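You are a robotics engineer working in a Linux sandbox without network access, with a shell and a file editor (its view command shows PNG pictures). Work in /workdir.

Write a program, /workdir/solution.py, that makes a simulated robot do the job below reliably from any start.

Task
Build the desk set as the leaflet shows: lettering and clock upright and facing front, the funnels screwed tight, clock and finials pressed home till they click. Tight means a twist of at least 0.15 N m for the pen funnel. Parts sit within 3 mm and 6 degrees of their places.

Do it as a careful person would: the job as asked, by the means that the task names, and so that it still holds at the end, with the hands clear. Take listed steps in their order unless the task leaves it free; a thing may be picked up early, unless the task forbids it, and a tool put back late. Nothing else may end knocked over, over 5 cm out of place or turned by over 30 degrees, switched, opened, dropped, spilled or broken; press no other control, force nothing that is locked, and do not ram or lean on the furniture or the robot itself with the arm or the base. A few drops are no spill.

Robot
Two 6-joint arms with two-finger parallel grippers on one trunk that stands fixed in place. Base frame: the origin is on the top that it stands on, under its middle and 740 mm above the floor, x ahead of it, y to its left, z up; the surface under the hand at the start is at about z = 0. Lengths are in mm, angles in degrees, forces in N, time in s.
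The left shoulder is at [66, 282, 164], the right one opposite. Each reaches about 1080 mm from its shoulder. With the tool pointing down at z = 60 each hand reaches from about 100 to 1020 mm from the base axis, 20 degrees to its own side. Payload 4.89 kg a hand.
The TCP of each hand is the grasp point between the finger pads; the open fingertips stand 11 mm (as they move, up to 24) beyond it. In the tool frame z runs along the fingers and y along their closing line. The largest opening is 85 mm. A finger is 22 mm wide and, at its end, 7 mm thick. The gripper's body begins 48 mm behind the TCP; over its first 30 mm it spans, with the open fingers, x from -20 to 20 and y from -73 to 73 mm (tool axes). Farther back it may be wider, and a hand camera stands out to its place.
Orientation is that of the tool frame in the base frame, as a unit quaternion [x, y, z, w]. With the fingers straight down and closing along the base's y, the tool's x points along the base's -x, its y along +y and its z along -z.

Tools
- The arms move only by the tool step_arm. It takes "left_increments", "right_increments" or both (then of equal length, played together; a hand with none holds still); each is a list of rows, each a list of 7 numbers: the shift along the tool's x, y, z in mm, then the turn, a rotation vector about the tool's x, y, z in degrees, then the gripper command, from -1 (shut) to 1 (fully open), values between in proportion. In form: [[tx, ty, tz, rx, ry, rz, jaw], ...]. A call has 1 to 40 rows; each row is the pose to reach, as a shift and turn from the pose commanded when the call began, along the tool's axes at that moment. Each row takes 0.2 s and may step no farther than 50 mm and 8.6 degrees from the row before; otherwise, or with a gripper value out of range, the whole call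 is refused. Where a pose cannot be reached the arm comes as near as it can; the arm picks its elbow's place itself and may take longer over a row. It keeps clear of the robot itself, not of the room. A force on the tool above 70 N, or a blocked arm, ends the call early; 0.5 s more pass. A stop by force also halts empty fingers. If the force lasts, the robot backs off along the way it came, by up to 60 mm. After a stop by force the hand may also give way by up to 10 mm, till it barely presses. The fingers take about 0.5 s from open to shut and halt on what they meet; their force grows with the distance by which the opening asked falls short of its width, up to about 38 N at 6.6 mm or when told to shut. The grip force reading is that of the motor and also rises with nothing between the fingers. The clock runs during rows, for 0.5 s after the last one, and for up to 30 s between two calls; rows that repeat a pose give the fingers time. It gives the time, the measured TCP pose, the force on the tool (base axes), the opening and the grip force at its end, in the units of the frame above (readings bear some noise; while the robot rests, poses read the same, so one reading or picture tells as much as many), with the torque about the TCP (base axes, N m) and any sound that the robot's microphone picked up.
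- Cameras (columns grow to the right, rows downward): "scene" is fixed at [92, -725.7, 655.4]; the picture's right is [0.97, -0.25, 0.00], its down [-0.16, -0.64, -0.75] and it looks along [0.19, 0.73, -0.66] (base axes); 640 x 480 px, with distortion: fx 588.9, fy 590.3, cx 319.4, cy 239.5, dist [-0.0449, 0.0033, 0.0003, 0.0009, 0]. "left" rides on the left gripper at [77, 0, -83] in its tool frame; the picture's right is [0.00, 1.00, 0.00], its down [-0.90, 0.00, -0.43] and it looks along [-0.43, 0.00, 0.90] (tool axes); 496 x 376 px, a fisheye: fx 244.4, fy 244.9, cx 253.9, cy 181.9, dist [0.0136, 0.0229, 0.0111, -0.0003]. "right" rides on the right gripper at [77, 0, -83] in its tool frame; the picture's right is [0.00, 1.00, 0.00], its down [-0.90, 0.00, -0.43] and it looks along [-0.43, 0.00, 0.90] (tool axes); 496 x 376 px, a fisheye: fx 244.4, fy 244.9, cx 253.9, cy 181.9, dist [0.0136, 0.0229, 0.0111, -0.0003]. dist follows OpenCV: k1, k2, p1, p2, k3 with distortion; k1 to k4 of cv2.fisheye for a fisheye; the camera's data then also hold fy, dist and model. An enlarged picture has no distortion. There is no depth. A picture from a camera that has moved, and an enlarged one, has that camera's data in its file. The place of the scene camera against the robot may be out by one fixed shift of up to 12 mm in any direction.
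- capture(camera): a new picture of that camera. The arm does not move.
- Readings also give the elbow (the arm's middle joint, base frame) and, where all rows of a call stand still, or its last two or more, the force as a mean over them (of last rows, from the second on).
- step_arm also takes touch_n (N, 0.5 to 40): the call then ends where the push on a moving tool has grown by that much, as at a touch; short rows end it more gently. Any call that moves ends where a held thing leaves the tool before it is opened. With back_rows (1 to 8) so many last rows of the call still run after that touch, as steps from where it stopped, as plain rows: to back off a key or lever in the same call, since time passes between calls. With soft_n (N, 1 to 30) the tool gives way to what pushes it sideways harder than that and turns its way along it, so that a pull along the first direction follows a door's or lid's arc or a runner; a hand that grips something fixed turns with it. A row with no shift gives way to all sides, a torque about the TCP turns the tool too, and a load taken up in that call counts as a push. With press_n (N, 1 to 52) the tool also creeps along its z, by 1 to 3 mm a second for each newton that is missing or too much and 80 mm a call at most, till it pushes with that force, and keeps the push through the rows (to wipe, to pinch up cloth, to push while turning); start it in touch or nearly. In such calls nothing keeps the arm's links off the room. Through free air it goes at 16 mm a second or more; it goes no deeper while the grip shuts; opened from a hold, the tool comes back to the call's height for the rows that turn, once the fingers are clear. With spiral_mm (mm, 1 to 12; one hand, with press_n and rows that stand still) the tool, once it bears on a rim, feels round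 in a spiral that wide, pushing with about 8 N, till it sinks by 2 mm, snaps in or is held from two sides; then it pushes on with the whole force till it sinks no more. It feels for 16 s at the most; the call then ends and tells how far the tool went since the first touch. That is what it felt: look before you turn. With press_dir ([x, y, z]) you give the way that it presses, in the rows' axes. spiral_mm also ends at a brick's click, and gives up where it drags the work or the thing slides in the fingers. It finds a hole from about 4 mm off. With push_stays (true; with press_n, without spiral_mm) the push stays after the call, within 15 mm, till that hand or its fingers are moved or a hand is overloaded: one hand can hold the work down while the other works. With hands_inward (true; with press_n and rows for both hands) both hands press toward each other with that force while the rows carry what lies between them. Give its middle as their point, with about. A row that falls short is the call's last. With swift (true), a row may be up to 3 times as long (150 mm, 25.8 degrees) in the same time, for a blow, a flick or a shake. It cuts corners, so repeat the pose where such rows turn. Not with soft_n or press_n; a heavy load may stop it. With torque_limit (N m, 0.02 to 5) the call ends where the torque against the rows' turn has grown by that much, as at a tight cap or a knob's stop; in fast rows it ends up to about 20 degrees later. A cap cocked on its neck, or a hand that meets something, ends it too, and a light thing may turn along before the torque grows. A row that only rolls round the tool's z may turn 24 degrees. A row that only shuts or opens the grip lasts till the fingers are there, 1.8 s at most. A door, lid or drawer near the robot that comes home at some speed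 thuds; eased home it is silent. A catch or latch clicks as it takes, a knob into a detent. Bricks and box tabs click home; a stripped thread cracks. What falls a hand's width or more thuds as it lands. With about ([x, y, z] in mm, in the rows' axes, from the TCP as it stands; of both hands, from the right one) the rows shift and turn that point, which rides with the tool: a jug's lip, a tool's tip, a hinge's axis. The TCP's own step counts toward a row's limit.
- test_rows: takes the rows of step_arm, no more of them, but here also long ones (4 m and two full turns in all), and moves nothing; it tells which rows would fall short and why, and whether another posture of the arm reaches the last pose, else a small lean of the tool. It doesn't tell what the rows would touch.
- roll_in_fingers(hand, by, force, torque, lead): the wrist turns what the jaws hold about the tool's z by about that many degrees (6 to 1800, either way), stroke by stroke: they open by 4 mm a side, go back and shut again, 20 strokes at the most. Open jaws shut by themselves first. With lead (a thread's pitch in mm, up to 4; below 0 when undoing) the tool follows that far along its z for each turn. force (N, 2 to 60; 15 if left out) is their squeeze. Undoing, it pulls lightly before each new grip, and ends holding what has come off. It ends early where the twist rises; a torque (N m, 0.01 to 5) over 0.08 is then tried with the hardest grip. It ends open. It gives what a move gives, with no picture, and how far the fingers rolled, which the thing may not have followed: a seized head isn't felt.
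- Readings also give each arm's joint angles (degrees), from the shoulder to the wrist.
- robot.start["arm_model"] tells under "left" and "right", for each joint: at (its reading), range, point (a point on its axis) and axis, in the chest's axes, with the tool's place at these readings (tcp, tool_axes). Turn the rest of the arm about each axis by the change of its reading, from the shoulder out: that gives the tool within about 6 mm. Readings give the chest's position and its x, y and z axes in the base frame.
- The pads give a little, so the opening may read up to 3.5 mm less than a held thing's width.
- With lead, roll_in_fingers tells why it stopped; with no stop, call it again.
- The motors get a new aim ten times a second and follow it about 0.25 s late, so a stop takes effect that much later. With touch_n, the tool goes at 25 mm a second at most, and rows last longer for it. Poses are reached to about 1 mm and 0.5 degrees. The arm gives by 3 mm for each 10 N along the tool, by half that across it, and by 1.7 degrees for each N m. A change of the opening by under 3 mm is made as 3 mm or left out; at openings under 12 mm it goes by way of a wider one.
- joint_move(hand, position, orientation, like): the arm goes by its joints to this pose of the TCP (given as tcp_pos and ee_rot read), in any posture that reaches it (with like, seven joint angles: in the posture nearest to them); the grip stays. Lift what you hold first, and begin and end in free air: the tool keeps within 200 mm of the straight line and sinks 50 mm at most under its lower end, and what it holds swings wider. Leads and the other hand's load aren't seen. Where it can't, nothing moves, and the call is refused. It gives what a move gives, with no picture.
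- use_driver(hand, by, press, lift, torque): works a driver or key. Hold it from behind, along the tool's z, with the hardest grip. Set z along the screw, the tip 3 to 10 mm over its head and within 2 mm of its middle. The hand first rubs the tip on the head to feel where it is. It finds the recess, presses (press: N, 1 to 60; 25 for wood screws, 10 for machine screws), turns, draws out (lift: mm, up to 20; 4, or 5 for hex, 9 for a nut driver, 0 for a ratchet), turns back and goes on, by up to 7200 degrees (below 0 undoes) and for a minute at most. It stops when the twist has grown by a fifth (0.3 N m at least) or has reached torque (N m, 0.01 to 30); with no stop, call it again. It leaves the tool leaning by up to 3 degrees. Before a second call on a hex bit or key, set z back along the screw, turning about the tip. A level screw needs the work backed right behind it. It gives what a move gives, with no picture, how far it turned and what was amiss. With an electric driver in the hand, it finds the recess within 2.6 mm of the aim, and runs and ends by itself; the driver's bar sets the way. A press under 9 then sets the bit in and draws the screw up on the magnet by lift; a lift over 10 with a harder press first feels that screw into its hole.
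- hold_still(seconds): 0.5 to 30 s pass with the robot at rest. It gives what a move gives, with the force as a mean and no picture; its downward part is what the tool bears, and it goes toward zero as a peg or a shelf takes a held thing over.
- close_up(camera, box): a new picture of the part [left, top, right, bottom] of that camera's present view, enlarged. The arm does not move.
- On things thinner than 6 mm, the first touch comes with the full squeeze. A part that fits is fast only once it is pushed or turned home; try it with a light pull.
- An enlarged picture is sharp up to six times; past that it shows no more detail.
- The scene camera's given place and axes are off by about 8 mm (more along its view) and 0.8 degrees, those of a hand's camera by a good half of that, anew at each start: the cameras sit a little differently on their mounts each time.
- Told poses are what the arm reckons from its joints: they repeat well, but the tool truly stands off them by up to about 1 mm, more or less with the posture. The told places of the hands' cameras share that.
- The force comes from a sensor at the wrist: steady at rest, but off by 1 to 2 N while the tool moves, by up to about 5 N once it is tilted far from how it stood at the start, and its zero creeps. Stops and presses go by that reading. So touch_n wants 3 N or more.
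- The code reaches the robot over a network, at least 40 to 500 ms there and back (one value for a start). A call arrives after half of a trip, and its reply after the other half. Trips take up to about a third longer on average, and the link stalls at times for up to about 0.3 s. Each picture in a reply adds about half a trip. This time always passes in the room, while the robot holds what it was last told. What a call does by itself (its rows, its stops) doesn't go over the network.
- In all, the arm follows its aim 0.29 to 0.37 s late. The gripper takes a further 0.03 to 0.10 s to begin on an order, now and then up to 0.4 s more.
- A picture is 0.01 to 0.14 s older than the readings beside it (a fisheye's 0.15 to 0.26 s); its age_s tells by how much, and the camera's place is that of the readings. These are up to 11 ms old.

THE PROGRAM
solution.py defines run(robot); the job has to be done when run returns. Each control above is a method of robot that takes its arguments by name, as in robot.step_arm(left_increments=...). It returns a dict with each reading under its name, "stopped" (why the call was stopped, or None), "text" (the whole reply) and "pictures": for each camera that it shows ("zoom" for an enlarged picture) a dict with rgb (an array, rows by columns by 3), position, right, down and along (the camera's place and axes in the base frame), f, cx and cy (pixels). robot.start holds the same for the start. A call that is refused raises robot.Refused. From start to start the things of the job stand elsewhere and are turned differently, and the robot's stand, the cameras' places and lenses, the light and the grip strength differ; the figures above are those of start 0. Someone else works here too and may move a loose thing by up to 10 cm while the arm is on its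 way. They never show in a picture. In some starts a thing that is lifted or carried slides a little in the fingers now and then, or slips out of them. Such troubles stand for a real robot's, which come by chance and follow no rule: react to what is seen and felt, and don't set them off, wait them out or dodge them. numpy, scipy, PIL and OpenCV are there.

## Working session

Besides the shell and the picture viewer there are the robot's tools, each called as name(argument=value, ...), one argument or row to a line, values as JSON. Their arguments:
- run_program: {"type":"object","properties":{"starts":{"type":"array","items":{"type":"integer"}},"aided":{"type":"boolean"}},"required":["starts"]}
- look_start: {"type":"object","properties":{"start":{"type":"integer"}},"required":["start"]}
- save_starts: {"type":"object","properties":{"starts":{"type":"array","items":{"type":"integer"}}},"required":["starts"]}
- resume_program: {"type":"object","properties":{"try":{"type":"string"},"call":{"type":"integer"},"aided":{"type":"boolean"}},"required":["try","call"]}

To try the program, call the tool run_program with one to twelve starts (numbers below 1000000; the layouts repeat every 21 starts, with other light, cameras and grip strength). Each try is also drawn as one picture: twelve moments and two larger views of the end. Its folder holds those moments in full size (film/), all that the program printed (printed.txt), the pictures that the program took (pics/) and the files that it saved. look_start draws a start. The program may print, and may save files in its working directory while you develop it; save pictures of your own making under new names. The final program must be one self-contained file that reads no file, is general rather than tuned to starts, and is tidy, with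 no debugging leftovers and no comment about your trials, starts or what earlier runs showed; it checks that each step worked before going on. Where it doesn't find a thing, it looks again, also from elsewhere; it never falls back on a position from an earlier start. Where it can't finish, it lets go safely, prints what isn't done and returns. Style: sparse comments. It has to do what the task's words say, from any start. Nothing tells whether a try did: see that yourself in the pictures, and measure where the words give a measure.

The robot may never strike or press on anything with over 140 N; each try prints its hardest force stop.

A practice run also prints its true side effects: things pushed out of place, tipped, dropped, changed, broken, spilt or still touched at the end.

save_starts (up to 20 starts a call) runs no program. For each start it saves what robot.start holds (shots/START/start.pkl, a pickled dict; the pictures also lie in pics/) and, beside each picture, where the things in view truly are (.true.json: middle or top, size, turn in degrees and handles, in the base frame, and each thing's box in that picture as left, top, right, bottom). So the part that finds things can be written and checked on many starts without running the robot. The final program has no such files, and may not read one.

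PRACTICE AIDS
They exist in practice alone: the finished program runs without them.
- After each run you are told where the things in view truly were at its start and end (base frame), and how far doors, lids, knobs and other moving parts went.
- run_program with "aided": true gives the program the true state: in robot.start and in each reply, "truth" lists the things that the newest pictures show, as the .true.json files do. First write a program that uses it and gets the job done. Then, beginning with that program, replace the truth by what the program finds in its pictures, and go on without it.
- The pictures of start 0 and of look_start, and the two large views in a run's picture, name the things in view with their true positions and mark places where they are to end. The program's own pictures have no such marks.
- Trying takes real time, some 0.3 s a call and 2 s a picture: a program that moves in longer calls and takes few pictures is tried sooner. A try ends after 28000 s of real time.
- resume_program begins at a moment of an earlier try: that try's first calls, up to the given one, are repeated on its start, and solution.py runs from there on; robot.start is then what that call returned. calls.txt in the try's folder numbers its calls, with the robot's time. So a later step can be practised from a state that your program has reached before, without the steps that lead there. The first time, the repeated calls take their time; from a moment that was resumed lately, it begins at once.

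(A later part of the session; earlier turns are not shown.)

View /workdir/runs/052_start79/film.png

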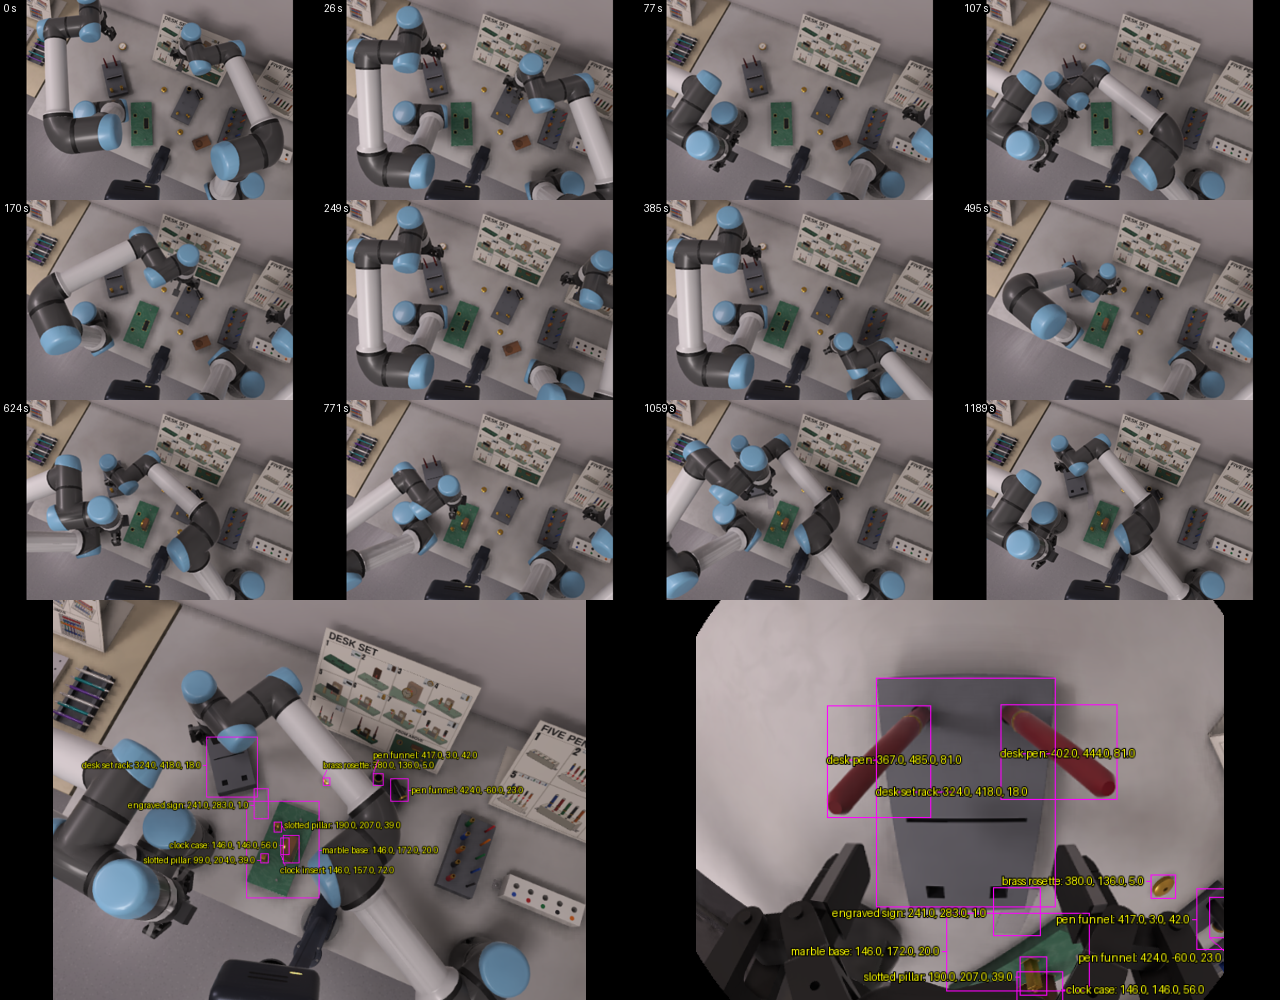

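```bash
cd /workdir; cat dev/p7_work.py | sed -n 1,450p
```

```text
# ---------------------------------------------------------------- looking round

SURVEY = [((440, 260, 340), 0), ((330, 40, 340), 0), ((190, 150, 340), 10)]
WIDER_SURVEY = [((480, 440, 380), 0), ((470, 60, 380), -10), ((300, 300, 360), 15), ((210, 40, 380), 25)]
TILES = [(20, 15, 220, 215), (153, 15, 353, 215), (285, 15, 485, 215)]
FINE = (3, 2, 1.2, 0.8, 0.6)


def extent(thing, margin, T=None):
    return apply(thing.T if T is None else T, cuboid(thing.kind.low - margin, thing.kind.high + margin))


def tour(cell, stops):
    views = []
    for hand, side in zip(cell.hands, (1, -1)):
        taken = []
        for (x, y, z), tilt in stops:
            try:
                cell.travel(hand, shift(x, side * y, z) @ turn(Y, tilt) @ DOWN, None if hand.held else OPEN)
            except Trouble:
                continue
            taken += [snap(hand, box=box) for box in TILES]
        if hand.white is None and taken:
            hand.white = table_colour(taken)
        views += taken
        for v in taken: keep(v, 'survey')  # dbg
    return views


def vantage(cell, hand, point, tool, aside, rise=60):
    """Takes the hand, turned as near to this tool pose as it can be, to see the point from so far aside."""
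    options = np.array(list(itertools.product((0, 35, 80, 130), (0, 25, -25, 55, -55, 90, -90, 135, -135, 180),
                                              (0, 20, -20))))
    poses = np.array([frame(point) @ turn(Z, yaw) @ frame(R=tool[:3, :3]) @ turn(Y, lean)
                      @ shift(aside - 77, 0, -rise - more) for more, yaw, lean in options])
    width, load = (hand.held.width, hand.held.beads()) if hand.held else (OPEN, None)
    slack = cell.space(hand).slack(poses, width, load)
    eyes = carried(poses, np.r_[hand.lens[:3, 3], 0][None])
    sight = block_gap(cell.body(66), eyes + np.linspace(0, 0.9, 8)[:, None] * (np.r_[point, 0] - eyes))
    order = np.argsort(np.abs(options) @ (1, 1, 6) + 6 * np.maximum(0, 14 - slack) + 15 * np.maximum(0, 22 - sight))
    for pose in poses[order][slack[order] > 6][:3]:
        try:
            return cell.travel(hand, pose, None if hand.held else OPEN)
        except Trouble:
            continue
    raise Trouble(f'the {hand.name} hand finds no place to look from')


def calibrate_lenses(cell):
    middle, area = apply(cell.base.T, (0, 0, TOP)), plate(0, 2, TOP, 64, 50)
    for hand in cell.hands:
        facing = np.degrees(np.arctan2(*(middle - hand.arm.foot * hand.arm.mirror)[1::-1]))
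        views, space = [], cell.space(hand)
        shots = [(-130, 0, 0), (-45, 0, 60), (45, 0, -60), (130, 0, 0), (0, 20, 0), (0, -15, 0),
                 (-85, 0, 0), (85, 0, 0), (0, 0, 0), (-40, -20, 0), (40, -20, 0), (180, 0, 0), (180, 20, 0)]
        for yaw, tilt, side in shots:
            R = turn(Z, facing + yaw) @ turn(Y, tilt) @ DOWN
            ray = apply(R, (-0.15, side / 250, 1))
            pose = moved(R, middle + ray * 260 / ray[2] - apply(R, LENS[:3, 3]))
            if len(views) < 6 and space.slack(pose, OPEN) > 0:
                try:
                    cell.travel(hand, pose, OPEN)
                except Trouble:
                    continue
                views.append(snap(hand, apply(cell.base.T, area)))
        cell.base.T = calibrate(hand, cell.base, views)
        hand.calibrated = True
        log('lens', hand.name, len(views), untwist(inv(LENS) @ hand.lens), cell.base.T[:3, 3], yaw_of(cell.base.T))  # dbg


def move_base(cell, T):
    for thing in cell.things:
        if thing.seat is cell.base:
            thing.T = T @ inv(cell.base.T) @ thing.T
    cell.base.T = T


def survey(cell, steps):
    """Finds the base, the stands and every part that is neither fitted nor held."""
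    views = []
    for stops in SURVEY, WIDER_SURVEY:
        views += tour(cell, stops)
        T = find_base(views, cell.base)
        if T is None:
            continue
        cell.base = cell.base or Thing(BASE, T)
        move_base(cell, T)
        if not all(hand.calibrated for hand in cell.hands):
            cell.things = [cell.base]
            calibrate_lenses(cell)
        if stops is SURVEY:
            inspect(cell, steps)
        held = [hand.held.thing for hand in cell.hands if hand.held]
        seated = [t for t in cell.things if t.seat is cell.base and t.sunk > 0 and t not in cell.mirages]
        things = [cell.base, *held, *seated]
        wanted = without([place.kind for place in steps], things)
        for thing in find_stands(views, cell.things):
            if thing.kind.fixture or thing.kind in wanted and doubts(thing, cell.mirages) < 2:
                things.append(thing)
                wanted = without(wanted, [thing])
        leaflet = find_leaflet(views, cell.base) or next((t for t in cell.things if t.kind is LEAFLET), None)
        things += [leaflet] if leaflet else []
        parts = find_parts(wanted, views, things, cell.mirages)
        cell.things, cell.fixed = things + parts, [] if leaflet else UNSEEN[1:]
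        orient_board(cell.things)
        log('found', [(t.kind.name, *t.middle.round().astype(int).tolist()) for t in cell.things if not t.fitted], 'missing', [k.name for k in without(wanted, parts)])  # dbg
        if leaflet and not without(wanted, parts):
            return
    if not cell.base:
        raise Lost('the base is nowhere to be seen')


def without(kinds, things):
    """The kinds, less one for each of the things."""
    return list((Counter(kinds) - Counter(thing.kind for thing in things)).elements())


def leeway(thing, settled):
    if thing.sunk > thing.T[2, 3]:
        lean = 3 if thing.kind is PEN else 0.7
        return 2, 2, 0.4, lean, lean, 2
    return (2, 2, 0.4, 0.2, 0.2, 4) if settled else (3, 3, 2, 6, 6, 10)


def identify(thing, views, things):
    """Turns a part of symmetrical outline so that its marks match the views; returns whether that is certain."""
    kind = thing.kind
    if kind is CLOCK:
        def red(T):
            return max(sampled(v.mask(RED), v, T, [[(0, 13, 17), (-1, 15.5, 17), (1, 15.5, 17)]]).mean() for v in views)

        thing.T = max((thing.T @ turn(Z, a) for a in range(0, 360, 3)), key=red)
        return red(thing.T) > 120
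    if len(kind.twins) < 2:
        return True
    poses = [fit(Thing(kind, thing.T, thing.sunk), [v], (1, 1, 0.1, 0.1, 0.1, 1), things, FINE)[0] for v in views]
    scores = [sum(mark_seen(kind, T @ twin, v) for T, v in zip(poses, views)) for twin in kind.twins]
    scores[0] += 1.2 * thing.oriented
    log('  marks', np.round(scores, 2))  # dbg
    thing.T = thing.T @ kind.twins[int(np.argmax(scores))]
    second, best = sorted(scores)[-2:]
    return best - second > 1.0


def examine(cell, hand, thing, tool):
    """Looks closely at a loose part and corrects its pose; returns the views."""
    kind, others = thing.kind, [t for t in cell.things if t is not thing]
    top = np.r_[thing.middle[:2], extent(thing, 0)[:, 2].max()]
    yaw = yaw_of(thing.T) + 90 if kind is SIGN else np.degrees(np.arctan2(-tool[0, 1], tool[1, 1]))
    views = []

    def look(turned, aside):
        vantage(cell, hand, top, turn(Z, yaw + turned) @ DOWN, aside)
        views.append(snap(hand, extent(thing, 12)))
        keep(views[-1], f'{kind.name}', [thing])  # dbg

    def worth(guess):
        guess.T, share = fit(guess, views, np.array(leeway(guess, False)) * (2, 2, 1, 1, 1, 1), others, (7, 5) + FINE)
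        level = thing.sunk < 0 or abs(guess.T[2, 3] - thing.T[2, 3]) < 2.5
        return level * share * (1 if kind is SIGN else min(1, 0.3 + agreement(guess, views))), guess

    look(0, 0)
    look(0, 77)
    guesses = [worth(Thing(kind, thing.T, thing.sunk))]
    if thing.sunk < 0 and (guesses[0][0] < 0.7 or kind is not CASE and abs(thing.T[2, 2]) < 0.95):
        found = sorted(candidates(kind, views, others), key=lambda c: -c[0])[:3]
        guesses += [worth(guess) for _, guess in found if np.linalg.norm(guess.middle - thing.middle) < 25]
    score, guess = max(guesses, key=lambda g: g[0])
    log('  examined', kind.name, hand.name, [round(g[0], 2) for g in guesses], guess.middle - thing.middle)  # dbg
    if score < 0.4:
        cell.mirages.append(thing)
        raise Lost(f'the {kind.name} is not where it was')
    thing.T, thing.oriented = guess.T, thing.oriented and guess is guesses[0][1]
    for turned in (180, 90, 270, None):
        thing.oriented = identify(thing, views, others)
        if thing.oriented or turned is None or kind in (PILLAR, CASE, CLOCK) and thing.T[2, 2] < 0.5:
            break
        look(turned, 100)
    thing.settled = thing.sunk < 0 and settle(thing, others)
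    thing.T = fit(thing, views, leeway(thing, thing.settled), others, FINE)[0]
    log('  at', thing.middle, 'axis', thing.T[:3, 2], 'yaw %.1f' % yaw_of(thing.T), thing.settled)  # dbg
    return views


# ---------------------------------------------------------------- taking and putting

CLICK, PITCH, TIGHT = 'snap', 1.0, 0.25
HOME, ASKEW, GONE, UNCLEAR = range(4)


def short_of(hand, goal, way):
    return (goal[:3, 3] - hand.T[:3, 3]) @ way


def feel(hand, goal, touch=6.0, pace=2.0, fast=0.0):
    """Goes straight to the goal, the first mm faster, and stops at a touch; returns how much of the way is left."""
    way = goal[:3, 3] - hand.T[:3, 3]
    fast = np.clip(fast, 0, np.linalg.norm(way) - pace)
    middle = moved(goal, unit(way) * fast - way)
    hand.play((line(hand.T, middle, 5.0, 2) if fast > 0 else []) + line(middle, goal, pace, 2), touch_n=touch)
    log('  feel', (hand.reply['stopped'] or '')[:18], 'left %.2f' % short_of(hand, goal, unit(way)), 'off', untwist(inv(goal) @ hand.T), 'F', hand.read('force'), hand.sounds)  # dbg
    return short_of(hand, goal, unit(way))


def let_go(hand, width, back=RETREAT):
    if hand.held:
        thing = hand.held.thing
        thing.T, thing.holder, hand.held = hand.T @ hand.held.pose, None, None
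    hand.jaws(min(width, OPEN))
    hand.move(hand.T @ shift(z=-back), step=15)


def between_fingers(kind, grip):
    """How far the part reaches into the gripper, from the fingertips."""
    points = apply(inv(grip.tool), np.vstack([kind.points, kind.beads[:, :3]]))
    return tip(grip.width) - min(points[np.abs(points[:, 0]) < 13, 2], default=0)


def take(cell, move, thing, views):
    hand, grip, kind = move.hand, move.grip, thing.kind
    inside = between_fingers(kind, grip)
    back = max(inside + 15, 40)
    cell.tried.append((hand, grip))
    cell.travel(hand, thing.T @ grip.tool @ shift(z=-back), grip.width + move.spare, [thing.T @ grip.tool])
    views = views + [snap(hand, extent(thing, 6))]
    keep(views[-1], f'{kind.name} pre', [thing])  # dbg
    if fit(thing, views[-1:], leeway(thing, thing.settled), cell.things, FINE)[1] < (0.2 if kind is SIGN else 0.35):
        raise Lost(f'the {kind.name} has moved')
    before = thing.T  # dbg
    thing.T = fit(thing, views, leeway(thing, thing.settled), cell.things, FINE)[0]
    log('  pre-grasp', untwist(inv(before) @ thing.T))  # dbg
    goal, lift = thing.T @ grip.tool, way_out(thing)
    cramped = cell.space(hand, [thing]).slack(shifted(goal[None], np.outer((0.5, 1), lift)), grip.width).min() < 2
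    outs = [lift] if thing.seat else [lift, 3 * Z - np.linalg.norm(lift) * goal[:3, 2]][int(cramped):]
    out = next((out for out in outs if hand.reaches(goal, moved(goal, out))), None)
    if out is None:
        raise Trouble(f'the {hand.name} arm can\'t take the {kind.name} that way')
    hand.move(goal @ shift(z=-inside - 4), step=15)
    if feel(hand, goal, fast=inside - 2) > 1.5:
        hand.move(goal @ shift(z=-back), step=15)
        raise Trouble(f'a finger met something at the {kind.name}')
    width = hand.jaws(0)
    log('  width', width, hand.read('grasp_force'), 'F', hand.read('force'))  # dbg
    pose = squared(inv(hand.T) @ thing.T, grip)
    closed = max(grip.width - 4.5, EMPTY) < width < grip.width + 2.5
    if not closed or hand.move(moved(hand.T, out), step=5, touch_n=9) or hand.width < EMPTY:
        log('  not taken', hand.reply['stopped'], hand.width)  # dbg
        let_go(hand, grip.width + move.spare, back)
        raise Trouble(f'the {kind.name} did not come with the fingers')
    hand.held, thing.holder = Load(thing, pose, grip.width, grip.point), hand
    thing.sunk, thing.seat = -50.0, None


def squared(pose, grip):
    """The part's pose in the hand once the pads have centred it and turned it parallel to them."""
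    error = untwist(pose @ grip.tool)
    return twist(error * [1, 0, 1, 0, 1, 0]) @ inv(grip.tool)


def check_load(hand, view):
    """Corrects the pose of the held part. Only if that fits clearly better is it taken to have slid down or swung."""
    load, kind = hand.held, hand.held.thing.kind
    thing, across, before = load.thing, view.tool[:3, 1], view.tool @ load.pose
    pads = frame(apply(before, load.point))
    downs = [unit(v - across * (v @ across)) for v in (-Z, view.tool[:3, :3] @ load.down)]

    def found(handicap, spread, down=view.tool[:3, 2], slide=0, swing=0, reaches=FINE):
        thing.T = moved(pads @ turn(across, swing) @ inv(pads) @ before, slide * down)
        axes = np.c_[np.cross(across, down), across, down]
        thing.T, share = fit(thing, [view], spread, (), reaches, axes)
        if kind is CLOCK and identify(thing, [view], ()):
            thing.T, share = fit(thing, [view], (0.2, 0.2, 0.2, 0.2, 0.2, 8), (), FINE, thing.T[:3, :3])
        way = axes.T @ (apply(thing.T, load.point) - pads[:3, 3]) / spread[:3]
        return share - handicap - 0.005 * (way[0] ** 2 + (way[2] ** 2 if way[2] < 0 or not slide else 0)), thing.T

    fits = [found(0, (0.4, 0.2, 0.3, 0.1, 0.1, 0.1))]
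    for down in downs[:1 + (angle_between(*downs) > 15)]:
        starts = (2, 0), (1, 6), (1, -6), (6, 0), (11, 0), (17, 0), (24, 0)
        fits += [found(0.1, (0.4 + slide / 8, 0.2, 3, 0.5, 3, 0.5), down, slide, swing) for slide, swing in starts]
    if max(share for share, _ in fits) < 0.55:
        swings = 0, 20, -20, 45, -45, 90, -90, 125, -125
        fits += [found(0.15 + abs(a) / 1000, (3, 0.6, 9, 1.5, 9, 1.5), downs[0], 0, a, WIDE + FINE) for a in swings]
    share, T = max(fits, key=lambda f: f[0])
    log('  load', np.r_[view.tool[:3, :3].T @ (apply(T, load.point) - pads[:3, 3]), rotvec(inv(view.tool) @ T @ inv(load.pose))], 'shares', np.array([fits[0][0], max(f[0] for f in fits[1:]), len(fits)]), hand.width)  # dbg
    load.unsure = share < 0.25 or hand.width < load.width - 4.5
    thing.T = before if load.unsure else T
    load.pose = inv(view.tool) @ thing.T
    if load.unsure or np.linalg.norm(apply(T, kind.points) - apply(before, kind.points), axis=1).max() > 5:
        raise Trouble(f'the {kind.name} slid in the fingers')


def corner_errors(hand, pose, rays):
    return np.cross(apply(pose, sign_end(pose)) - hand.lens[:3, 3], rays)[:, 1]


def centre_sign(hand, view):
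    """Corrects the held sign's pose across its faces."""
    sign = Thing(SIGN, view.tool @ hand.held.pose)
    T, share = fit(sign, [view], (0.004, 0.3, 0.004, 0.001, 0.001, 0.001), (), FINE, view.tool[:3, :3])
    hand.held.pose = inv(view.tool) @ T
    return share


def check_sign(hand, view, hang=0.0):
    """Corrects the held sign's pose by the corners under the camera. How far it hangs can't be seen edge-on."""
    load = hand.held
    before = moved(load.pose, hang * Z)
    foot = frame(apply(before, apply(inv(before), (0, 0, 0)) * X))

    def posed(swing, slide):
        return foot @ turn(Y, swing) @ inv(foot) @ before @ shift(slide)

    for _ in range(2):
        centre_sign(hand, view)
        rays = corner_rays(view, load.pose)
        spread = (9, 9) if np.abs(corner_errors(hand, before, rays)).max() > 0.9 else (0.25, 0.5)
        x = least_squares(lambda x: np.r_[corner_errors(hand, posed(*x), rays) / (0.3, 0.2), x / spread], (0.0, 0.0)).x
        load.pose = moved(posed(*x), Y * (load.pose - before)[1, 3])
    load.unsure = centre_sign(hand, view) < 0.4 or abs(x[0]) > 16
    log('  sign load', corner_errors(hand, before, rays), 'swing, slide', x, 'share %.2f' % centre_sign(hand, view))  # dbg
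    if load.unsure:
        load.pose = before
        raise Trouble('the sign has swung in the fingers')


def lay_down(cell, move, thing):
    hand, pose = move.hand, move.rest @ move.lean
    goal = pose @ inv(hand.held.pose)
    cell.travel(hand, moved(goal, STANDOFF * Z), None, [goal])
    view = snap(hand, np.vstack([extent(thing, 8, hand.T @ hand.held.pose), extent(thing, 0, pose)]))
    check_load(hand, view)
    keep(view, f'{thing.kind.name} lay', [thing])  # dbg
    goal = pose @ inv(hand.held.pose)
    hand.move(moved(goal, 8 * Z), step=10)
    feel(hand, moved(goal, -0.6 * Z), 4.0)
    let_go(hand, move.grip.width + RELEASE)
    thing.laid.append(move.rest)
    thing.T = thing.T @ inv(move.lean)
    thing.T = moved(thing.T, Z * (move.rest[2, 3] - thing.T[2, 3]))


def make_room(cell):
    """Where the arms would be in each other's way at the clock, drags the base a little; returns whether it did."""
    busy = any(hand.held for hand in cell.hands) or any(t.seat is cell.base and t.sunk > 0 for t in cell.things)
    hand, tools = (None, None) if busy or roomy(cell, cell.base.T, 33) else next(drags(cell), (None, None))
    if hand is None:
        return False
    cell.travel(hand, moved(tools[0], 40 * Z), SOCKET_WIDTH, tools[[0, -1]])
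    known = cell.base.T
    refit_base(cell, [snap(hand, extent(cell.base, 0))])
    tools = cell.base.T @ inv(known) @ tools
    hand.move(moved(tools[0], 10 * Z), step=10)
    if feel(hand, tools[0]) < 2:
        hand.play([*tools[1:], tools[-2]], touch_n=30)
        log('  dragged', hand.reply['stopped'], hand.read('force'), hand.read('wrist_torque'))  # dbg
    cell.base.T = hand.T @ inv(tools[0]) @ cell.base.T
    hand.move(moved(hand.T, 40 * Z), step=8)
    return True


def refit_base(cell, views):
    """Corrects the base's pose by the last of the views; the earlier ones move with it."""
    scope = 1 if len(views) == 1 else 0.4
    T, share = fit(cell.base, views[-1:], (2 * scope, 2 * scope, 0.4, 0.05, 0.05, 0.7 * scope),
                   cell.things, (5,) + FINE)
    log('  base', untwist(inv(cell.base.T) @ T), 'share %.2f' % share)  # dbg
    T = upright(T[:3, 3], yaw_of(T))
    for view in views[:-1]:
        view.tool = T @ inv(cell.base.T) @ view.tool
    move_base(cell, T)
    return share


def refit_seat(cell, place, views):
    """Corrects the pose of the base and of the parts that the next one goes into."""
    shares = [refit_base(cell, views)]
    for host in place.hosts:
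        host.thing.T = cell.base.T @ host.pose
        host.thing.T, share = fit(host.thing, views, (0.3, 0.3, 0.2, 1, 1, 1), cell.things, FINE)
        log('  host', untwist(inv(cell.base.T @ host.pose) @ host.thing.T), 'share %.2f' % share)  # dbg
        shares.append(share)
    # Close over the polished base, glare may hide most edges.
    if max(shares[len(views) > 1:] or shares) < (0.35 if len(views) == 1 else 0.22):
        raise Lost(f'the seat of the {place.kind.name} is not where it was')


def bring(cell, move, thing, place):
    """Brings the part before its place and measures both; returns the seating tool pose, the way in and the views."""
    hand, way = move.hand, cell.base.T[:3, :3] @ place.way

    def seated():
        return place.goal(cell.base) @ move.spin @ inv(hand.held.pose)

    mouth = place.goal(cell.base)[:3, 3] - place.depth * way
    area = mouth + cuboid(*np.outer((-1, 1), (thing.kind.radius * 0.6 + 14,) * 2 + (12,)))
    area = np.vstack([area] + [extent(host.thing, 3) for host in place.hosts])
    bottom = apply(hand.held.pose, thing.kind.points)[:, 2].max()
    vantage(cell, hand, mouth, seated(), 5, bottom + 35)
    views = [snap(hand, area)]
    if thing.kind is CLOCK:
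        check_load(hand, snap(hand, extent(thing, 8, hand.T @ hand.held.pose)))
    keep(views[-1], f'{thing.kind.name} seat', cell.things)  # dbg
    refit_seat(cell, place, views)
    cell.travel(hand, moved(seated(), -way * place.standoff), None, [seated()])
    views.append(snap(hand, np.vstack([area, extent(thing, 5, hand.T @ hand.held.pose)])))
    (check_sign if thing.kind is SIGN else check_load)(hand, views[-1])
    refit_seat(cell, place, views)
    keep(views[-1], f'{thing.kind.name} near', cell.things)  # dbg
    if not hand.reaches(moved(seated(), 2 * way)):
        raise Trouble(f'the {hand.name} arm can\'t fit the {thing.kind.name} that way')
    return seated(), way, views


def approach(hand, place, goal, way):
    """Brings the part to 2 mm before its mouth; returns the push that the sensor reads there in free air."""
    free = -hand.read('force') @ way
    for gap, options in (6, {'touch_n': 6}), (2, {}):
        why = hand.move(moved(goal, -way * (place.depth + gap)), step=8, **options)
        tare = -hand.read('force') @ way
        log('  above', untwist(inv(moved(goal, -way * (place.depth + gap))) @ hand.T), 'push %.1f' % (tare - free))  # dbg
        hand.held.unsure = tare > free + 5
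        if why or hand.held.unsure:
            raise Trouble(f'the {place.kind.name} was stopped before its seat')
    return tare


def push(hand, way, newtons, rows=8, **options):
    return hand.play([hand.T] * rows, press_n=float(np.clip(newtons, 1, 50)),
                     press_dir=(way @ hand.T[:3, :3]).tolist(), **options)


def slide_in(hand, place, goal, way, catch=0.0):
    """Lets the part slide under a light push that gives way sideways, till it is so near its seat or stuck."""
    tare, before, searched = approach(hand, place, goal, way), np.inf, False
    while (left := short_of(hand, goal, way)) > catch + 1.5:
        if left < before - 1:
            push(hand, way, tare + 9, int(7 + left / 3), soft_n=1)
        elif left > max(place.depth - 2.5, catch + 2) and not searched:
            push(hand, way, tare + 9, spiral_mm=3)
            searched = True
        else:
            break
        before = left
        log('  slid', hand.reply['stopped'], searched, 'short %.2f' % short_of(hand, goal, way), untwist(inv(goal) @ hand.T), 'F', hand.read('force'), hand.sounds)  # dbg
    if left > catch + max(3, 0.4 * place.depth):
        raise Trouble(f'the {place.kind.name} does not go in')
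    return tare
```

```bash
cd /workdir; cat dev/p7_work.py | sed -n 450,880p
```

```text
def together(cell, shifts):
    """Shifts both hands at once, slowly; returns whether both got there."""
    n, rows = int(max(map(np.linalg.norm, shifts.values())) / 0.6) + 1, {}
    for hand, v in shifts.items():
        rows.update(hand.rows([moved(hand.T, v * min(k / n, 1)) for k in range(1, n + 3)], hand.asked))
    reply = cell.robot.step_arm(**rows)
    return not any([hand.note(reply) for hand in shifts])


def press_clock(cell, hand, place, goal, way):
    """The other hand backs the case while this one presses the clock till it clicks."""
    helper, known = cell.other(hand), len(hand.refused)

    def backs(pose):
        try:
            return (cell.drive(helper, moved(pose, 3 * way + 30 * Z), 0)
                    and not helper.move(moved(pose, 3 * way), step=6, touch_n=5)
                    and helper.reaches(moved(pose, -3 * way)) and hand.reaches(moved(goal, 5 * way)))
        except Trouble:
            return False

    prop = next((pose for _, pose in props(cell, hand, place.hosts[0].thing, [goal])[0][:12] if backs(pose)), None)
    del hand.refused[known:]
    try:
        if prop is None:
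            raise Trouble('the other hand does not get behind the clock case')
        tare = approach(hand, place, goal, way)
        for _ in range(3):
            hand.play(line(hand.T, moved(hand.T, (short_of(hand, goal, way) - 0.5) * way), 1.0), soft_n=1, touch_n=8)
            log('  entered', 'short %.2f' % short_of(hand, goal, way), -hand.read('force') @ way - tare, (hand.T - goal)[:3, 3], hand.read('force'), way, helper.read('force'))  # dbg
            if short_of(hand, goal, way) < 3 or -hand.read('force') @ way > tare + 6:
                break
        if short_of(hand, goal, way) > 4:
            raise Trouble('the clock does not go in')
        helper.move(moved(prop, -3 * way), step=0.8, touch_n=4)
        strokes = 0
        while CLICK not in hand.sounds and strokes < 12 and -hand.read('force') @ way < tare + 36:
            strokes += 1
            if not together(cell, {hand: 1.5 * way, helper: -1.2 * way}) or short_of(hand, goal, way) > 5:
                break
            log('  squeeze', 'short %.2f' % short_of(hand, goal, way), -hand.read('force') @ way - tare, helper.read('force') @ way, hand.sounds)  # dbg
        for _ in range(strokes):
            squeeze = min(-hand.read('force') @ way - tare, helper.read('force') @ way)
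            if squeeze <= 4.5:
                break
            together(cell, {hand: -0.3 * squeeze * way, helper: 0.3 * squeeze * way})
            log('  eased', 'short %.2f' % short_of(hand, goal, way), -hand.read('force') @ way - tare, helper.read('force') @ way)  # dbg
    finally:
        helper.play([moved(helper.T, 4 * way), moved(helper.T, 5 * way + 15 * Z), moved(helper.T, 5 * way + 45 * Z)])
    if CLICK not in hand.sounds:
        raise Trouble('the clock did not click')


def press_finial(hand, place, goal, way):
    push(hand, way, slide_in(hand, place, goal, way, 1.5) + 22)
    log('  press', hand.reply['stopped'], untwist(inv(goal) @ hand.T), hand.read('force'), hand.sounds)  # dbg


def press_ball(hand, top):
    """A finial that slid in the fingers instead of clicking is pressed on its ball with the shut fingertips."""
    width, goal = hand.asked, frame(top, hand.T[:3, :3]) @ shift(z=-tip(0))
    hand.move(moved(goal, 12 * Z), step=10)
    hand.jaws(0)
    tare = hand.read('force')[2]
    if feel(hand, moved(goal, -2 * Z), 4.0, 1.0, 6) > 1:
        push(hand, -Z, tare + 32)
        log('  ball', hand.reply['stopped'], untwist(inv(goal) @ hand.T), hand.read('force'), hand.sounds)  # dbg
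    hand.move(moved(goal, 12 * Z), step=5)
    hand.jaws(width)
    if CLICK not in hand.sounds:
        raise Trouble('the finial did not click')


def screw_funnel(hand, place, goal, way):
    slide_in(hand, place, goal, way, 5)
    grasp = hand.width

    def roll(by, **options):
        why = hand.note(hand.robot.roll_in_fingers(hand=hand.name, by=by, force=30,
                                                   lead=np.sign(by) * PITCH, **options))
        log('  roll', why, untwist(inv(goal) @ hand.T), hand.width)  # dbg
        return why or ''

    why = next(filter(None, (roll(1800, torque=TIGHT) for _ in range(4))), '')
    if 'twist' not in why or short_of(hand, goal, way) > 3:
        for _ in range(3):
            if roll(-1800) or hand.width < grasp + 2:
                break
        hand.jaws(0)
        raise Trouble('the funnel did not come tight on its seat')


def gauge_sign(cell, hand, place):
    """How much farther than thought the sign hangs out of the fingers, found by setting it down on a pillar's pin."""
    load, level = hand.held, place.goal(cell.base)[:3, :3]
    under_pads = apply(inv(load.pose), (0, 0, 0)) * X
    goals = [frame(apply(host.thing.T, PILLAR.high * Z), level) @ frame(-under_pads) @ inv(load.pose)
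             for host in place.hosts]
    goal = max(goals, key=lambda goal: cell.space(hand, as_it_is=True).slack(goal, 2))
    if hand.move(moved(goal, 22 * Z), step=15):
        raise Trouble('the hand does not get over the pillar')
    hang = feel(hand, moved(goal, -16 * Z), 3.5, 0.8) - 15.5
    hand.move(moved(hand.T, 12 * Z))
    log('  gauge', hang)  # dbg
    if hang < -14.5:
        raise Trouble('the sign does not meet the pin')
    return hang


def slot_sign(cell, hand, place, views):
    """The slots have no lead-in, so the corner under the camera goes in first, then the other, each lined up by eye."""
    load, sign = hand.held, hand.held.thing
    near = int(np.sign(load.pose[0, 0]))
    area = np.vstack([extent(host.thing, 2) for host in place.hosts])

    def mouths(end):
        middle = place.goal(cell.base) @ shift(z=place.depth)
        return middle @ shift(apply(inv(middle) @ place.hosts[end > 0].thing.T, (5, 0, 52))[0] - end * 41)

    def aim(end, lean, reach, height, aside=0.0):
        near_corner = shift(near * reach, aside * (end == near), height) @ turn(Z, end * aside / 1.48 * (end != near))
        return mouths(end) @ near_corner @ turn(Y, near * lean) @ shift(-near * 42.5) @ inv(load.pose)

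    def corner(end):
        return apply(inv(mouths(end)) @ hand.T @ load.pose, (end * 42.5, 0, 0))

    def line_up(end, pose, aside):
        for _ in range(3):
            goal = aim(end, *pose, aside)
            hand.play([moved(goal, 3 * Z), moved(goal, 1.5 * Z), goal])
            view = snap(hand, np.vstack([area, extent(sign, 3, hand.T @ load.pose)]))
            if end == near:
                centre_sign(hand, view)
                log('  upper', corner_errors(hand, load.pose, corner_rays(view, load.pose)))  # dbg
                if abs(corner_errors(hand, load.pose, corner_rays(view, load.pose))[0]) > 1:
                    raise Trouble('the sign slid in the fingers')
            refit_seat(cell, place, views + [view])
            keep(view, 'sign corner', cell.things)  # dbg
            log('  corner', end, aside, corner(end))  # dbg
            if abs(corner(end)[1] - aside) < 0.25 and corner(end)[2] < 4:
                break

    def dips(end):
        depth, hinge = corner(end)[2] + 3.5, hand.T @ load.pose @ shift(near * 42.5)
        goal = moved(hand.T, -depth * Z) if end == near else hinge @ turn(Y, -near * depth / 1.48) @ inv(hinge) @ hand.T
        why = hand.play(line(hand.T, goal, 0.5, 0.3), touch_n=3)
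        log('  dip', why and why[:18], corner(end), hand.read('force'), hand.read('wrist_torque'))  # dbg
        return not why or corner(end)[2] < -1.8

    check_sign(hand, views[-1], gauge_sign(cell, hand, place))
    hand.move(aim(near, 9.5, 41, 14), step=15)
    for end, pose in (near, (9.5, 41, 2)), (-near, (5, 42.9, -5.4)):
        for aside in 0, 0.55, -0.55, 0, 1.1, -1.1, 1.6, -1.6:
            line_up(end, pose, aside)
            if dips(end):
                break
        else:
            raise Trouble('the sign does not find its slots')
        if end == near:
            hand.move(aim(end, 9.5, 41.3, -5.4))
    goal = aim(-near, 0, 42.8, -place.depth)
    hand.move(moved(goal, (place.depth - 11) * Z), step=2, touch_n=4)
    for _ in range(3):
        if not hand.play(line(hand.T, goal, 2.0), soft_n=1, touch_n=5) or short_of(hand, goal, -Z) <= 3:
            break
    log('  down', untwist(inv(goal) @ hand.T), hand.read('force'))  # dbg
    if short_of(hand, goal, -Z) > 12:
        raise Trouble('the sign does not go down')


def judge(cell, place, view):
    """What the view tells of the part in its place; where it shows the part, the part's pose is set."""
    thing, goal = place.thing, place.goal(cell.base)
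    if thing.kind is SIGN and abs(unit(view.camera[:3, 3] - thing.middle) @ goal[:3, 1]) < 0.25:
        return UNCLEAR
    before, thing.T = thing.T, goal
    keep(view, f'{thing.kind.name} done', cell.things)  # dbg
    T, share = fit(thing, [view], (0.5, 0.5, 1.5, 1.5, 1.5, 2), cell.things, FINE)
    pivot = frame(thing.pivot)
    for lean in (0, 8, -8) if thing.kind in (CASE, CASED_CLOCK) else (0,):
        thing.T = goal @ pivot @ turn(X, lean) @ inv(pivot)
        far, far_share = fit(thing, [view], (1, 1, 5, 4, 4, 2), cell.things, WIDE[2:] + FINE)
        if far_share > max(share + 0.15, 0.55) and angle_between(far[:3, 2], goal[:3, 2]) < 18:
            T, share = far, far_share
    thing.T, off = goal, untwist(inv(goal @ pivot) @ T @ pivot)
    colour = cover(view, thing, goal, backdrop(view, thing, cell.things))
    log('  verify', thing.kind.name, off, 'share %.2f' % share, 'cover', colour and round(colour, 2))  # dbg
    if share < 0.4:
        thing.T = before
        return GONE if colour is not None and colour < 0.2 else UNCLEAR
    thing.T = T
    degrees = {PEN: 8, CASED_CLOCK: 2.6}.get(thing.kind, 5)
    return HOME if np.linalg.norm(off[:3]) < 2.8 and np.linalg.norm(off[3:]) < degrees else ASKEW


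def verify(cell, hand, place, view=None, free=True):
    """Looks at the part in its place, from more sides if need be; two looks must speak against it.

    A part that is gone is forgotten. One that sits askew counts as loose again if it is free to be lifted.
    """
    thing, looks = place.thing, [judge(cell, place, view)] if view else []
    for turned in 90, 20, 160:
        if HOME in looks:
            break
        try:
            vantage(cell, hand, thing.middle, cell.base.T @ turn(Z, turned) @ DOWN, 110, 70)
        except Trouble:
            continue
        view = snap(hand, extent(thing, 30))
        refit_base(cell, [view])
        looks.append(judge(cell, place, view))
    against = [look for look in looks if look in (ASKEW, GONE)]
    verdict = HOME if HOME in looks else min(against) if len(against) > 1 else UNCLEAR
    thing.fitted = verdict != GONE and not (verdict == ASKEW and free)
    if not thing.fitted:
        place.thing = None
    elif verdict == ASKEW:
        print(f'The {thing.kind.name} looks askew, but can no longer be moved.')
    if verdict == GONE:
        cell.things.remove(thing)
    elif thing.fitted and verdict != HOME:
        thing.T = place.goal(cell.base)
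    return verdict


def onlooker(cell):
    return min(cell.hands, key=lambda hand: (bool(hand.held), hand.arm.mirror[1] * cell.base.T[1, 3]))


def inspect(cell, steps):
    """Looks over the parts that were fitted; returns whether they all still are."""
    hand, fitted = onlooker(cell), [place for place in steps if place.thing]
    if fitted:
        vantage(cell, hand, apply(cell.base.T, (0, 0, 50)), cell.base.T @ turn(Z, 90) @ DOWN, 90, 190)
        view = snap(hand, np.vstack([extent(place.thing, 15) for place in fitted]))
        refit_base(cell, [view])
    for place in fitted:
        if all(host.thing for host in place.hosts):
            verify(cell, hand, place, view, free=place.kind in (CASE, CASED_CLOCK, PEN))
        else:
            cell.things.remove(place.thing)
            place.thing = None
    return all(place.thing for place in fitted)


def find_seated(cell, place):
    """A part that is nowhere else to be seen may have slid into its place. If not made fast yet, it stays loose."""
    thing = place.thing = Thing(place.kind, place.goal(cell.base), place.sunk, cell.base)
    cell.things.append(thing)
    if verify(cell, onlooker(cell), place, free=place.kind is not CLOCK) in (GONE, UNCLEAR):
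        place.thing, cell.things = None, [t for t in cell.things if t is not thing]
        raise Lost(f'no {place.kind.name} is to be seen')
    if place.kind in (FINIAL, FUNNEL):
        place.thing, thing.fitted = None, False


def unite(cell, steps):
    """Once the clock has clicked in, it and its case are one part."""
    case, clock = steps[0], steps.pop(1)
    cell.things.remove(clock.thing)
    case.kind = case.thing.kind = CASED_CLOCK
    verify(cell, onlooker(cell), case)


def fit_part(cell, move, thing, place):
    hand, kind = move.hand, thing.kind
    goal, way, views = bring(cell, move, thing, place)
    hand.sounds = ''
    try:
        if kind is SIGN:
            slot_sign(cell, hand, place, views)
        elif kind is CLOCK:
            press_clock(cell, hand, place, goal, way)
        else:
            {FINIAL: press_finial, FUNNEL: screw_funnel}.get(kind, slide_in)(hand, place, goal, way)
    except Trouble:
        if CLICK not in hand.sounds or kind not in (CLOCK, FINIAL):
            if hand.move(moved(hand.T, -way * (place.standoff - short_of(hand, goal, way))), step=5, touch_n=9):
                let_go(hand, move.grip.width + kind.release)
                raise Lost(f'the {kind.name} is stuck')
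            raise
    let_go(hand, move.grip.width + kind.release, max(RETREAT, between_fingers(kind, move.grip) * (kind is PEN) + 8))
    thing.sunk, thing.seat = place.sunk, cell.base
    if kind is FINIAL and CLICK not in hand.sounds:
        thing.T[2, 3] = place.goal(cell.base)[2, 3]
        press_ball(hand, apply(thing.T, FINIAL.high * Z))
    thing.fitted, place.thing = True, thing
    verdict = verify(cell, hand, place, snap(hand, extent(thing, 10)), free=kind not in (CLOCK, FINIAL, FUNNEL))
    if not thing.fitted:
        raise (Lost if verdict == GONE else Trouble)(f'the {kind.name} is not in its place')
    for hand in cell.hands:
        hand.refused.clear()


# ---------------------------------------------------------------- the job

CARRIES, TROUBLES = 80, 25
TROUBLES = 8  # dbg


def choose(cell, place):
    """Picks the handiest loose part for the place and looks at it; returns it, the move and the views."""
    (_, move), thing = min(((plan(cell, t, place), t) for t in cell.loose(place.kind)), key=lambda p: p[0][0])
    views = []
    for _ in range(2):
        hand = move.hand if move else cell.hands[int(thing.middle[1] < 0)]
        if views and views[0].hand is hand:
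            break
        views = examine(cell, hand, thing, thing.T @ move.grip.tool if move else DOWN)
        move = plan(cell, thing, place, prefer=hand)[1]
    while not move and cell.daring < 18:
        cell.daring += 6
        move = plan(cell, thing, place)[1]
    if not move:
        cell.daring = 0
        raise Lost(f'there is no way to take the {thing.kind.name}')
    log(place.kind.name, move.hand.name, 'tilt %.0f' % angle_between(-move.grip.tool[:3, 2], Z), 'to', 'place' if move.rest is None else move.rest[:3, 3])  # dbg
    return thing, move, views


def put_aside(cell, hand):
    """Lowers whatever the hand holds to a bare spot on the table and lets go."""
    thing = hand.held.thing
    for spot in free_spots(cell, thing):
        R = frame(R=hand.T[:3, :3])
        low = moved(R, spot - Z * min(apply(R @ hand.held.pose, thing.kind.points)[:, 2].min(), -30))
        try:
            cell.travel(hand, moved(low, 50 * Z))
        except Trouble:
            continue
        hand.move(moved(low, -30 * Z), step=4, touch_n=4)
        let_go(hand, hand.width + 16, 50)
        break


def carry(cell, place):
    """One carry of a part, to its place or to where it can be taken better."""
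    hand = next((hand for hand in cell.hands if hand.held), None)
    if hand:
        thing = hand.held.thing
        thing.T = hand.T @ hand.held.pose
        move = None if hand.held.unsure or thing.kind is not place.kind else plan(cell, thing, place)[1]
        if not move:
            put_aside(cell, hand)
            raise Lost(f'the {thing.kind.name} had to be put down')
    else:
        thing, move, views = choose(cell, place)
        take(cell, move, thing, views)
    mark(cell, STEPS, 'held ' + thing.kind.name)  # dbg
    if STOP == thing.kind.name: raise SystemExit  # dbg
    if move.rest is None:
        move.hand.held.attempts += 1
        fit_part(cell, move, thing, place)
        cell.tried.clear()
    else:
        lay_down(cell, move, thing)
        del cell.tried[len(cell.tried) - (hand is None):]
    cell.daring = 0


def dropped(cell):
    """Forgets loads that are gone; returns whether there was one."""
    gone = False
    for hand in cell.hands:
        load, hand.held = hand.held, None
        if load and hand.jaws(0) < EMPTY:
            load.thing.holder, gone = None, True
        else:
            hand.held = load
    return gone


def build(cell, steps):
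    """Works through the steps, looking round afresh whenever something is amiss; returns whether all is done."""
    unsure, troubles = True, 0
    if RESUME: unsure = False  # dbg
    for _ in range(CARRIES):
        try:
            if unsure:
                survey(cell, steps)
                if make_room(cell):
                    continue
            unsure = False
            if steps[1].kind is CLOCK and steps[1].thing:
                unite(cell, steps)
                unsure = not steps[0].thing
                continue
            place = next((place for place in steps if not place.thing), None)
            if SKIP: place = next((place for place in steps if not place.thing and place.kind.name not in SKIP), None) or exit()  # dbg
            if not place:
                if inspect(cell, steps):
                    return True
                raise Lost('a part is no longer in its place')
            mark(cell, steps, place.kind.name)  # dbg
            (carry if cell.loose(place.kind) else find_seated)(cell, place)
        except (Trouble, cell.robot.Refused) as trouble:
            print(f'Trying again: {trouble}.')
            troubles += 1
            unsure = dropped(cell) or unsure or isinstance(trouble, Lost)
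            if troubles > TROUBLES:
                break
    return False


def run(robot):
    robot = Counted(robot)  # dbg
    cell, steps = Cell(robot), places()
    globals()["STEPS"] = steps  # dbg
    if RESUME: more = restore(cell, steps)  # dbg
    if RESUME and 'experiment' in globals(): return experiment(cell, steps, more)  # dbg
    for hand in cell.hands:
        if RESUME: break  # dbg
        hand.move(moved(hand.T, Z * max(0, 340 - hand.T[2, 3])))
    done = build(cell, steps)
    for hand in cell.hands:
        try:
            if hand.held:
                put_aside(cell, hand)
            if hand.T[2, 3] < 260:
                cell.park(hand, PARKS)
        except Trouble as trouble:
            print(f'The {hand.name} hand could not withdraw: {trouble}.')
    left = [place.kind.name for place in steps if not place.thing] or ['the last check']
    print('The desk set is built.' if done else f'Not done: {", ".join(left)}.')
```

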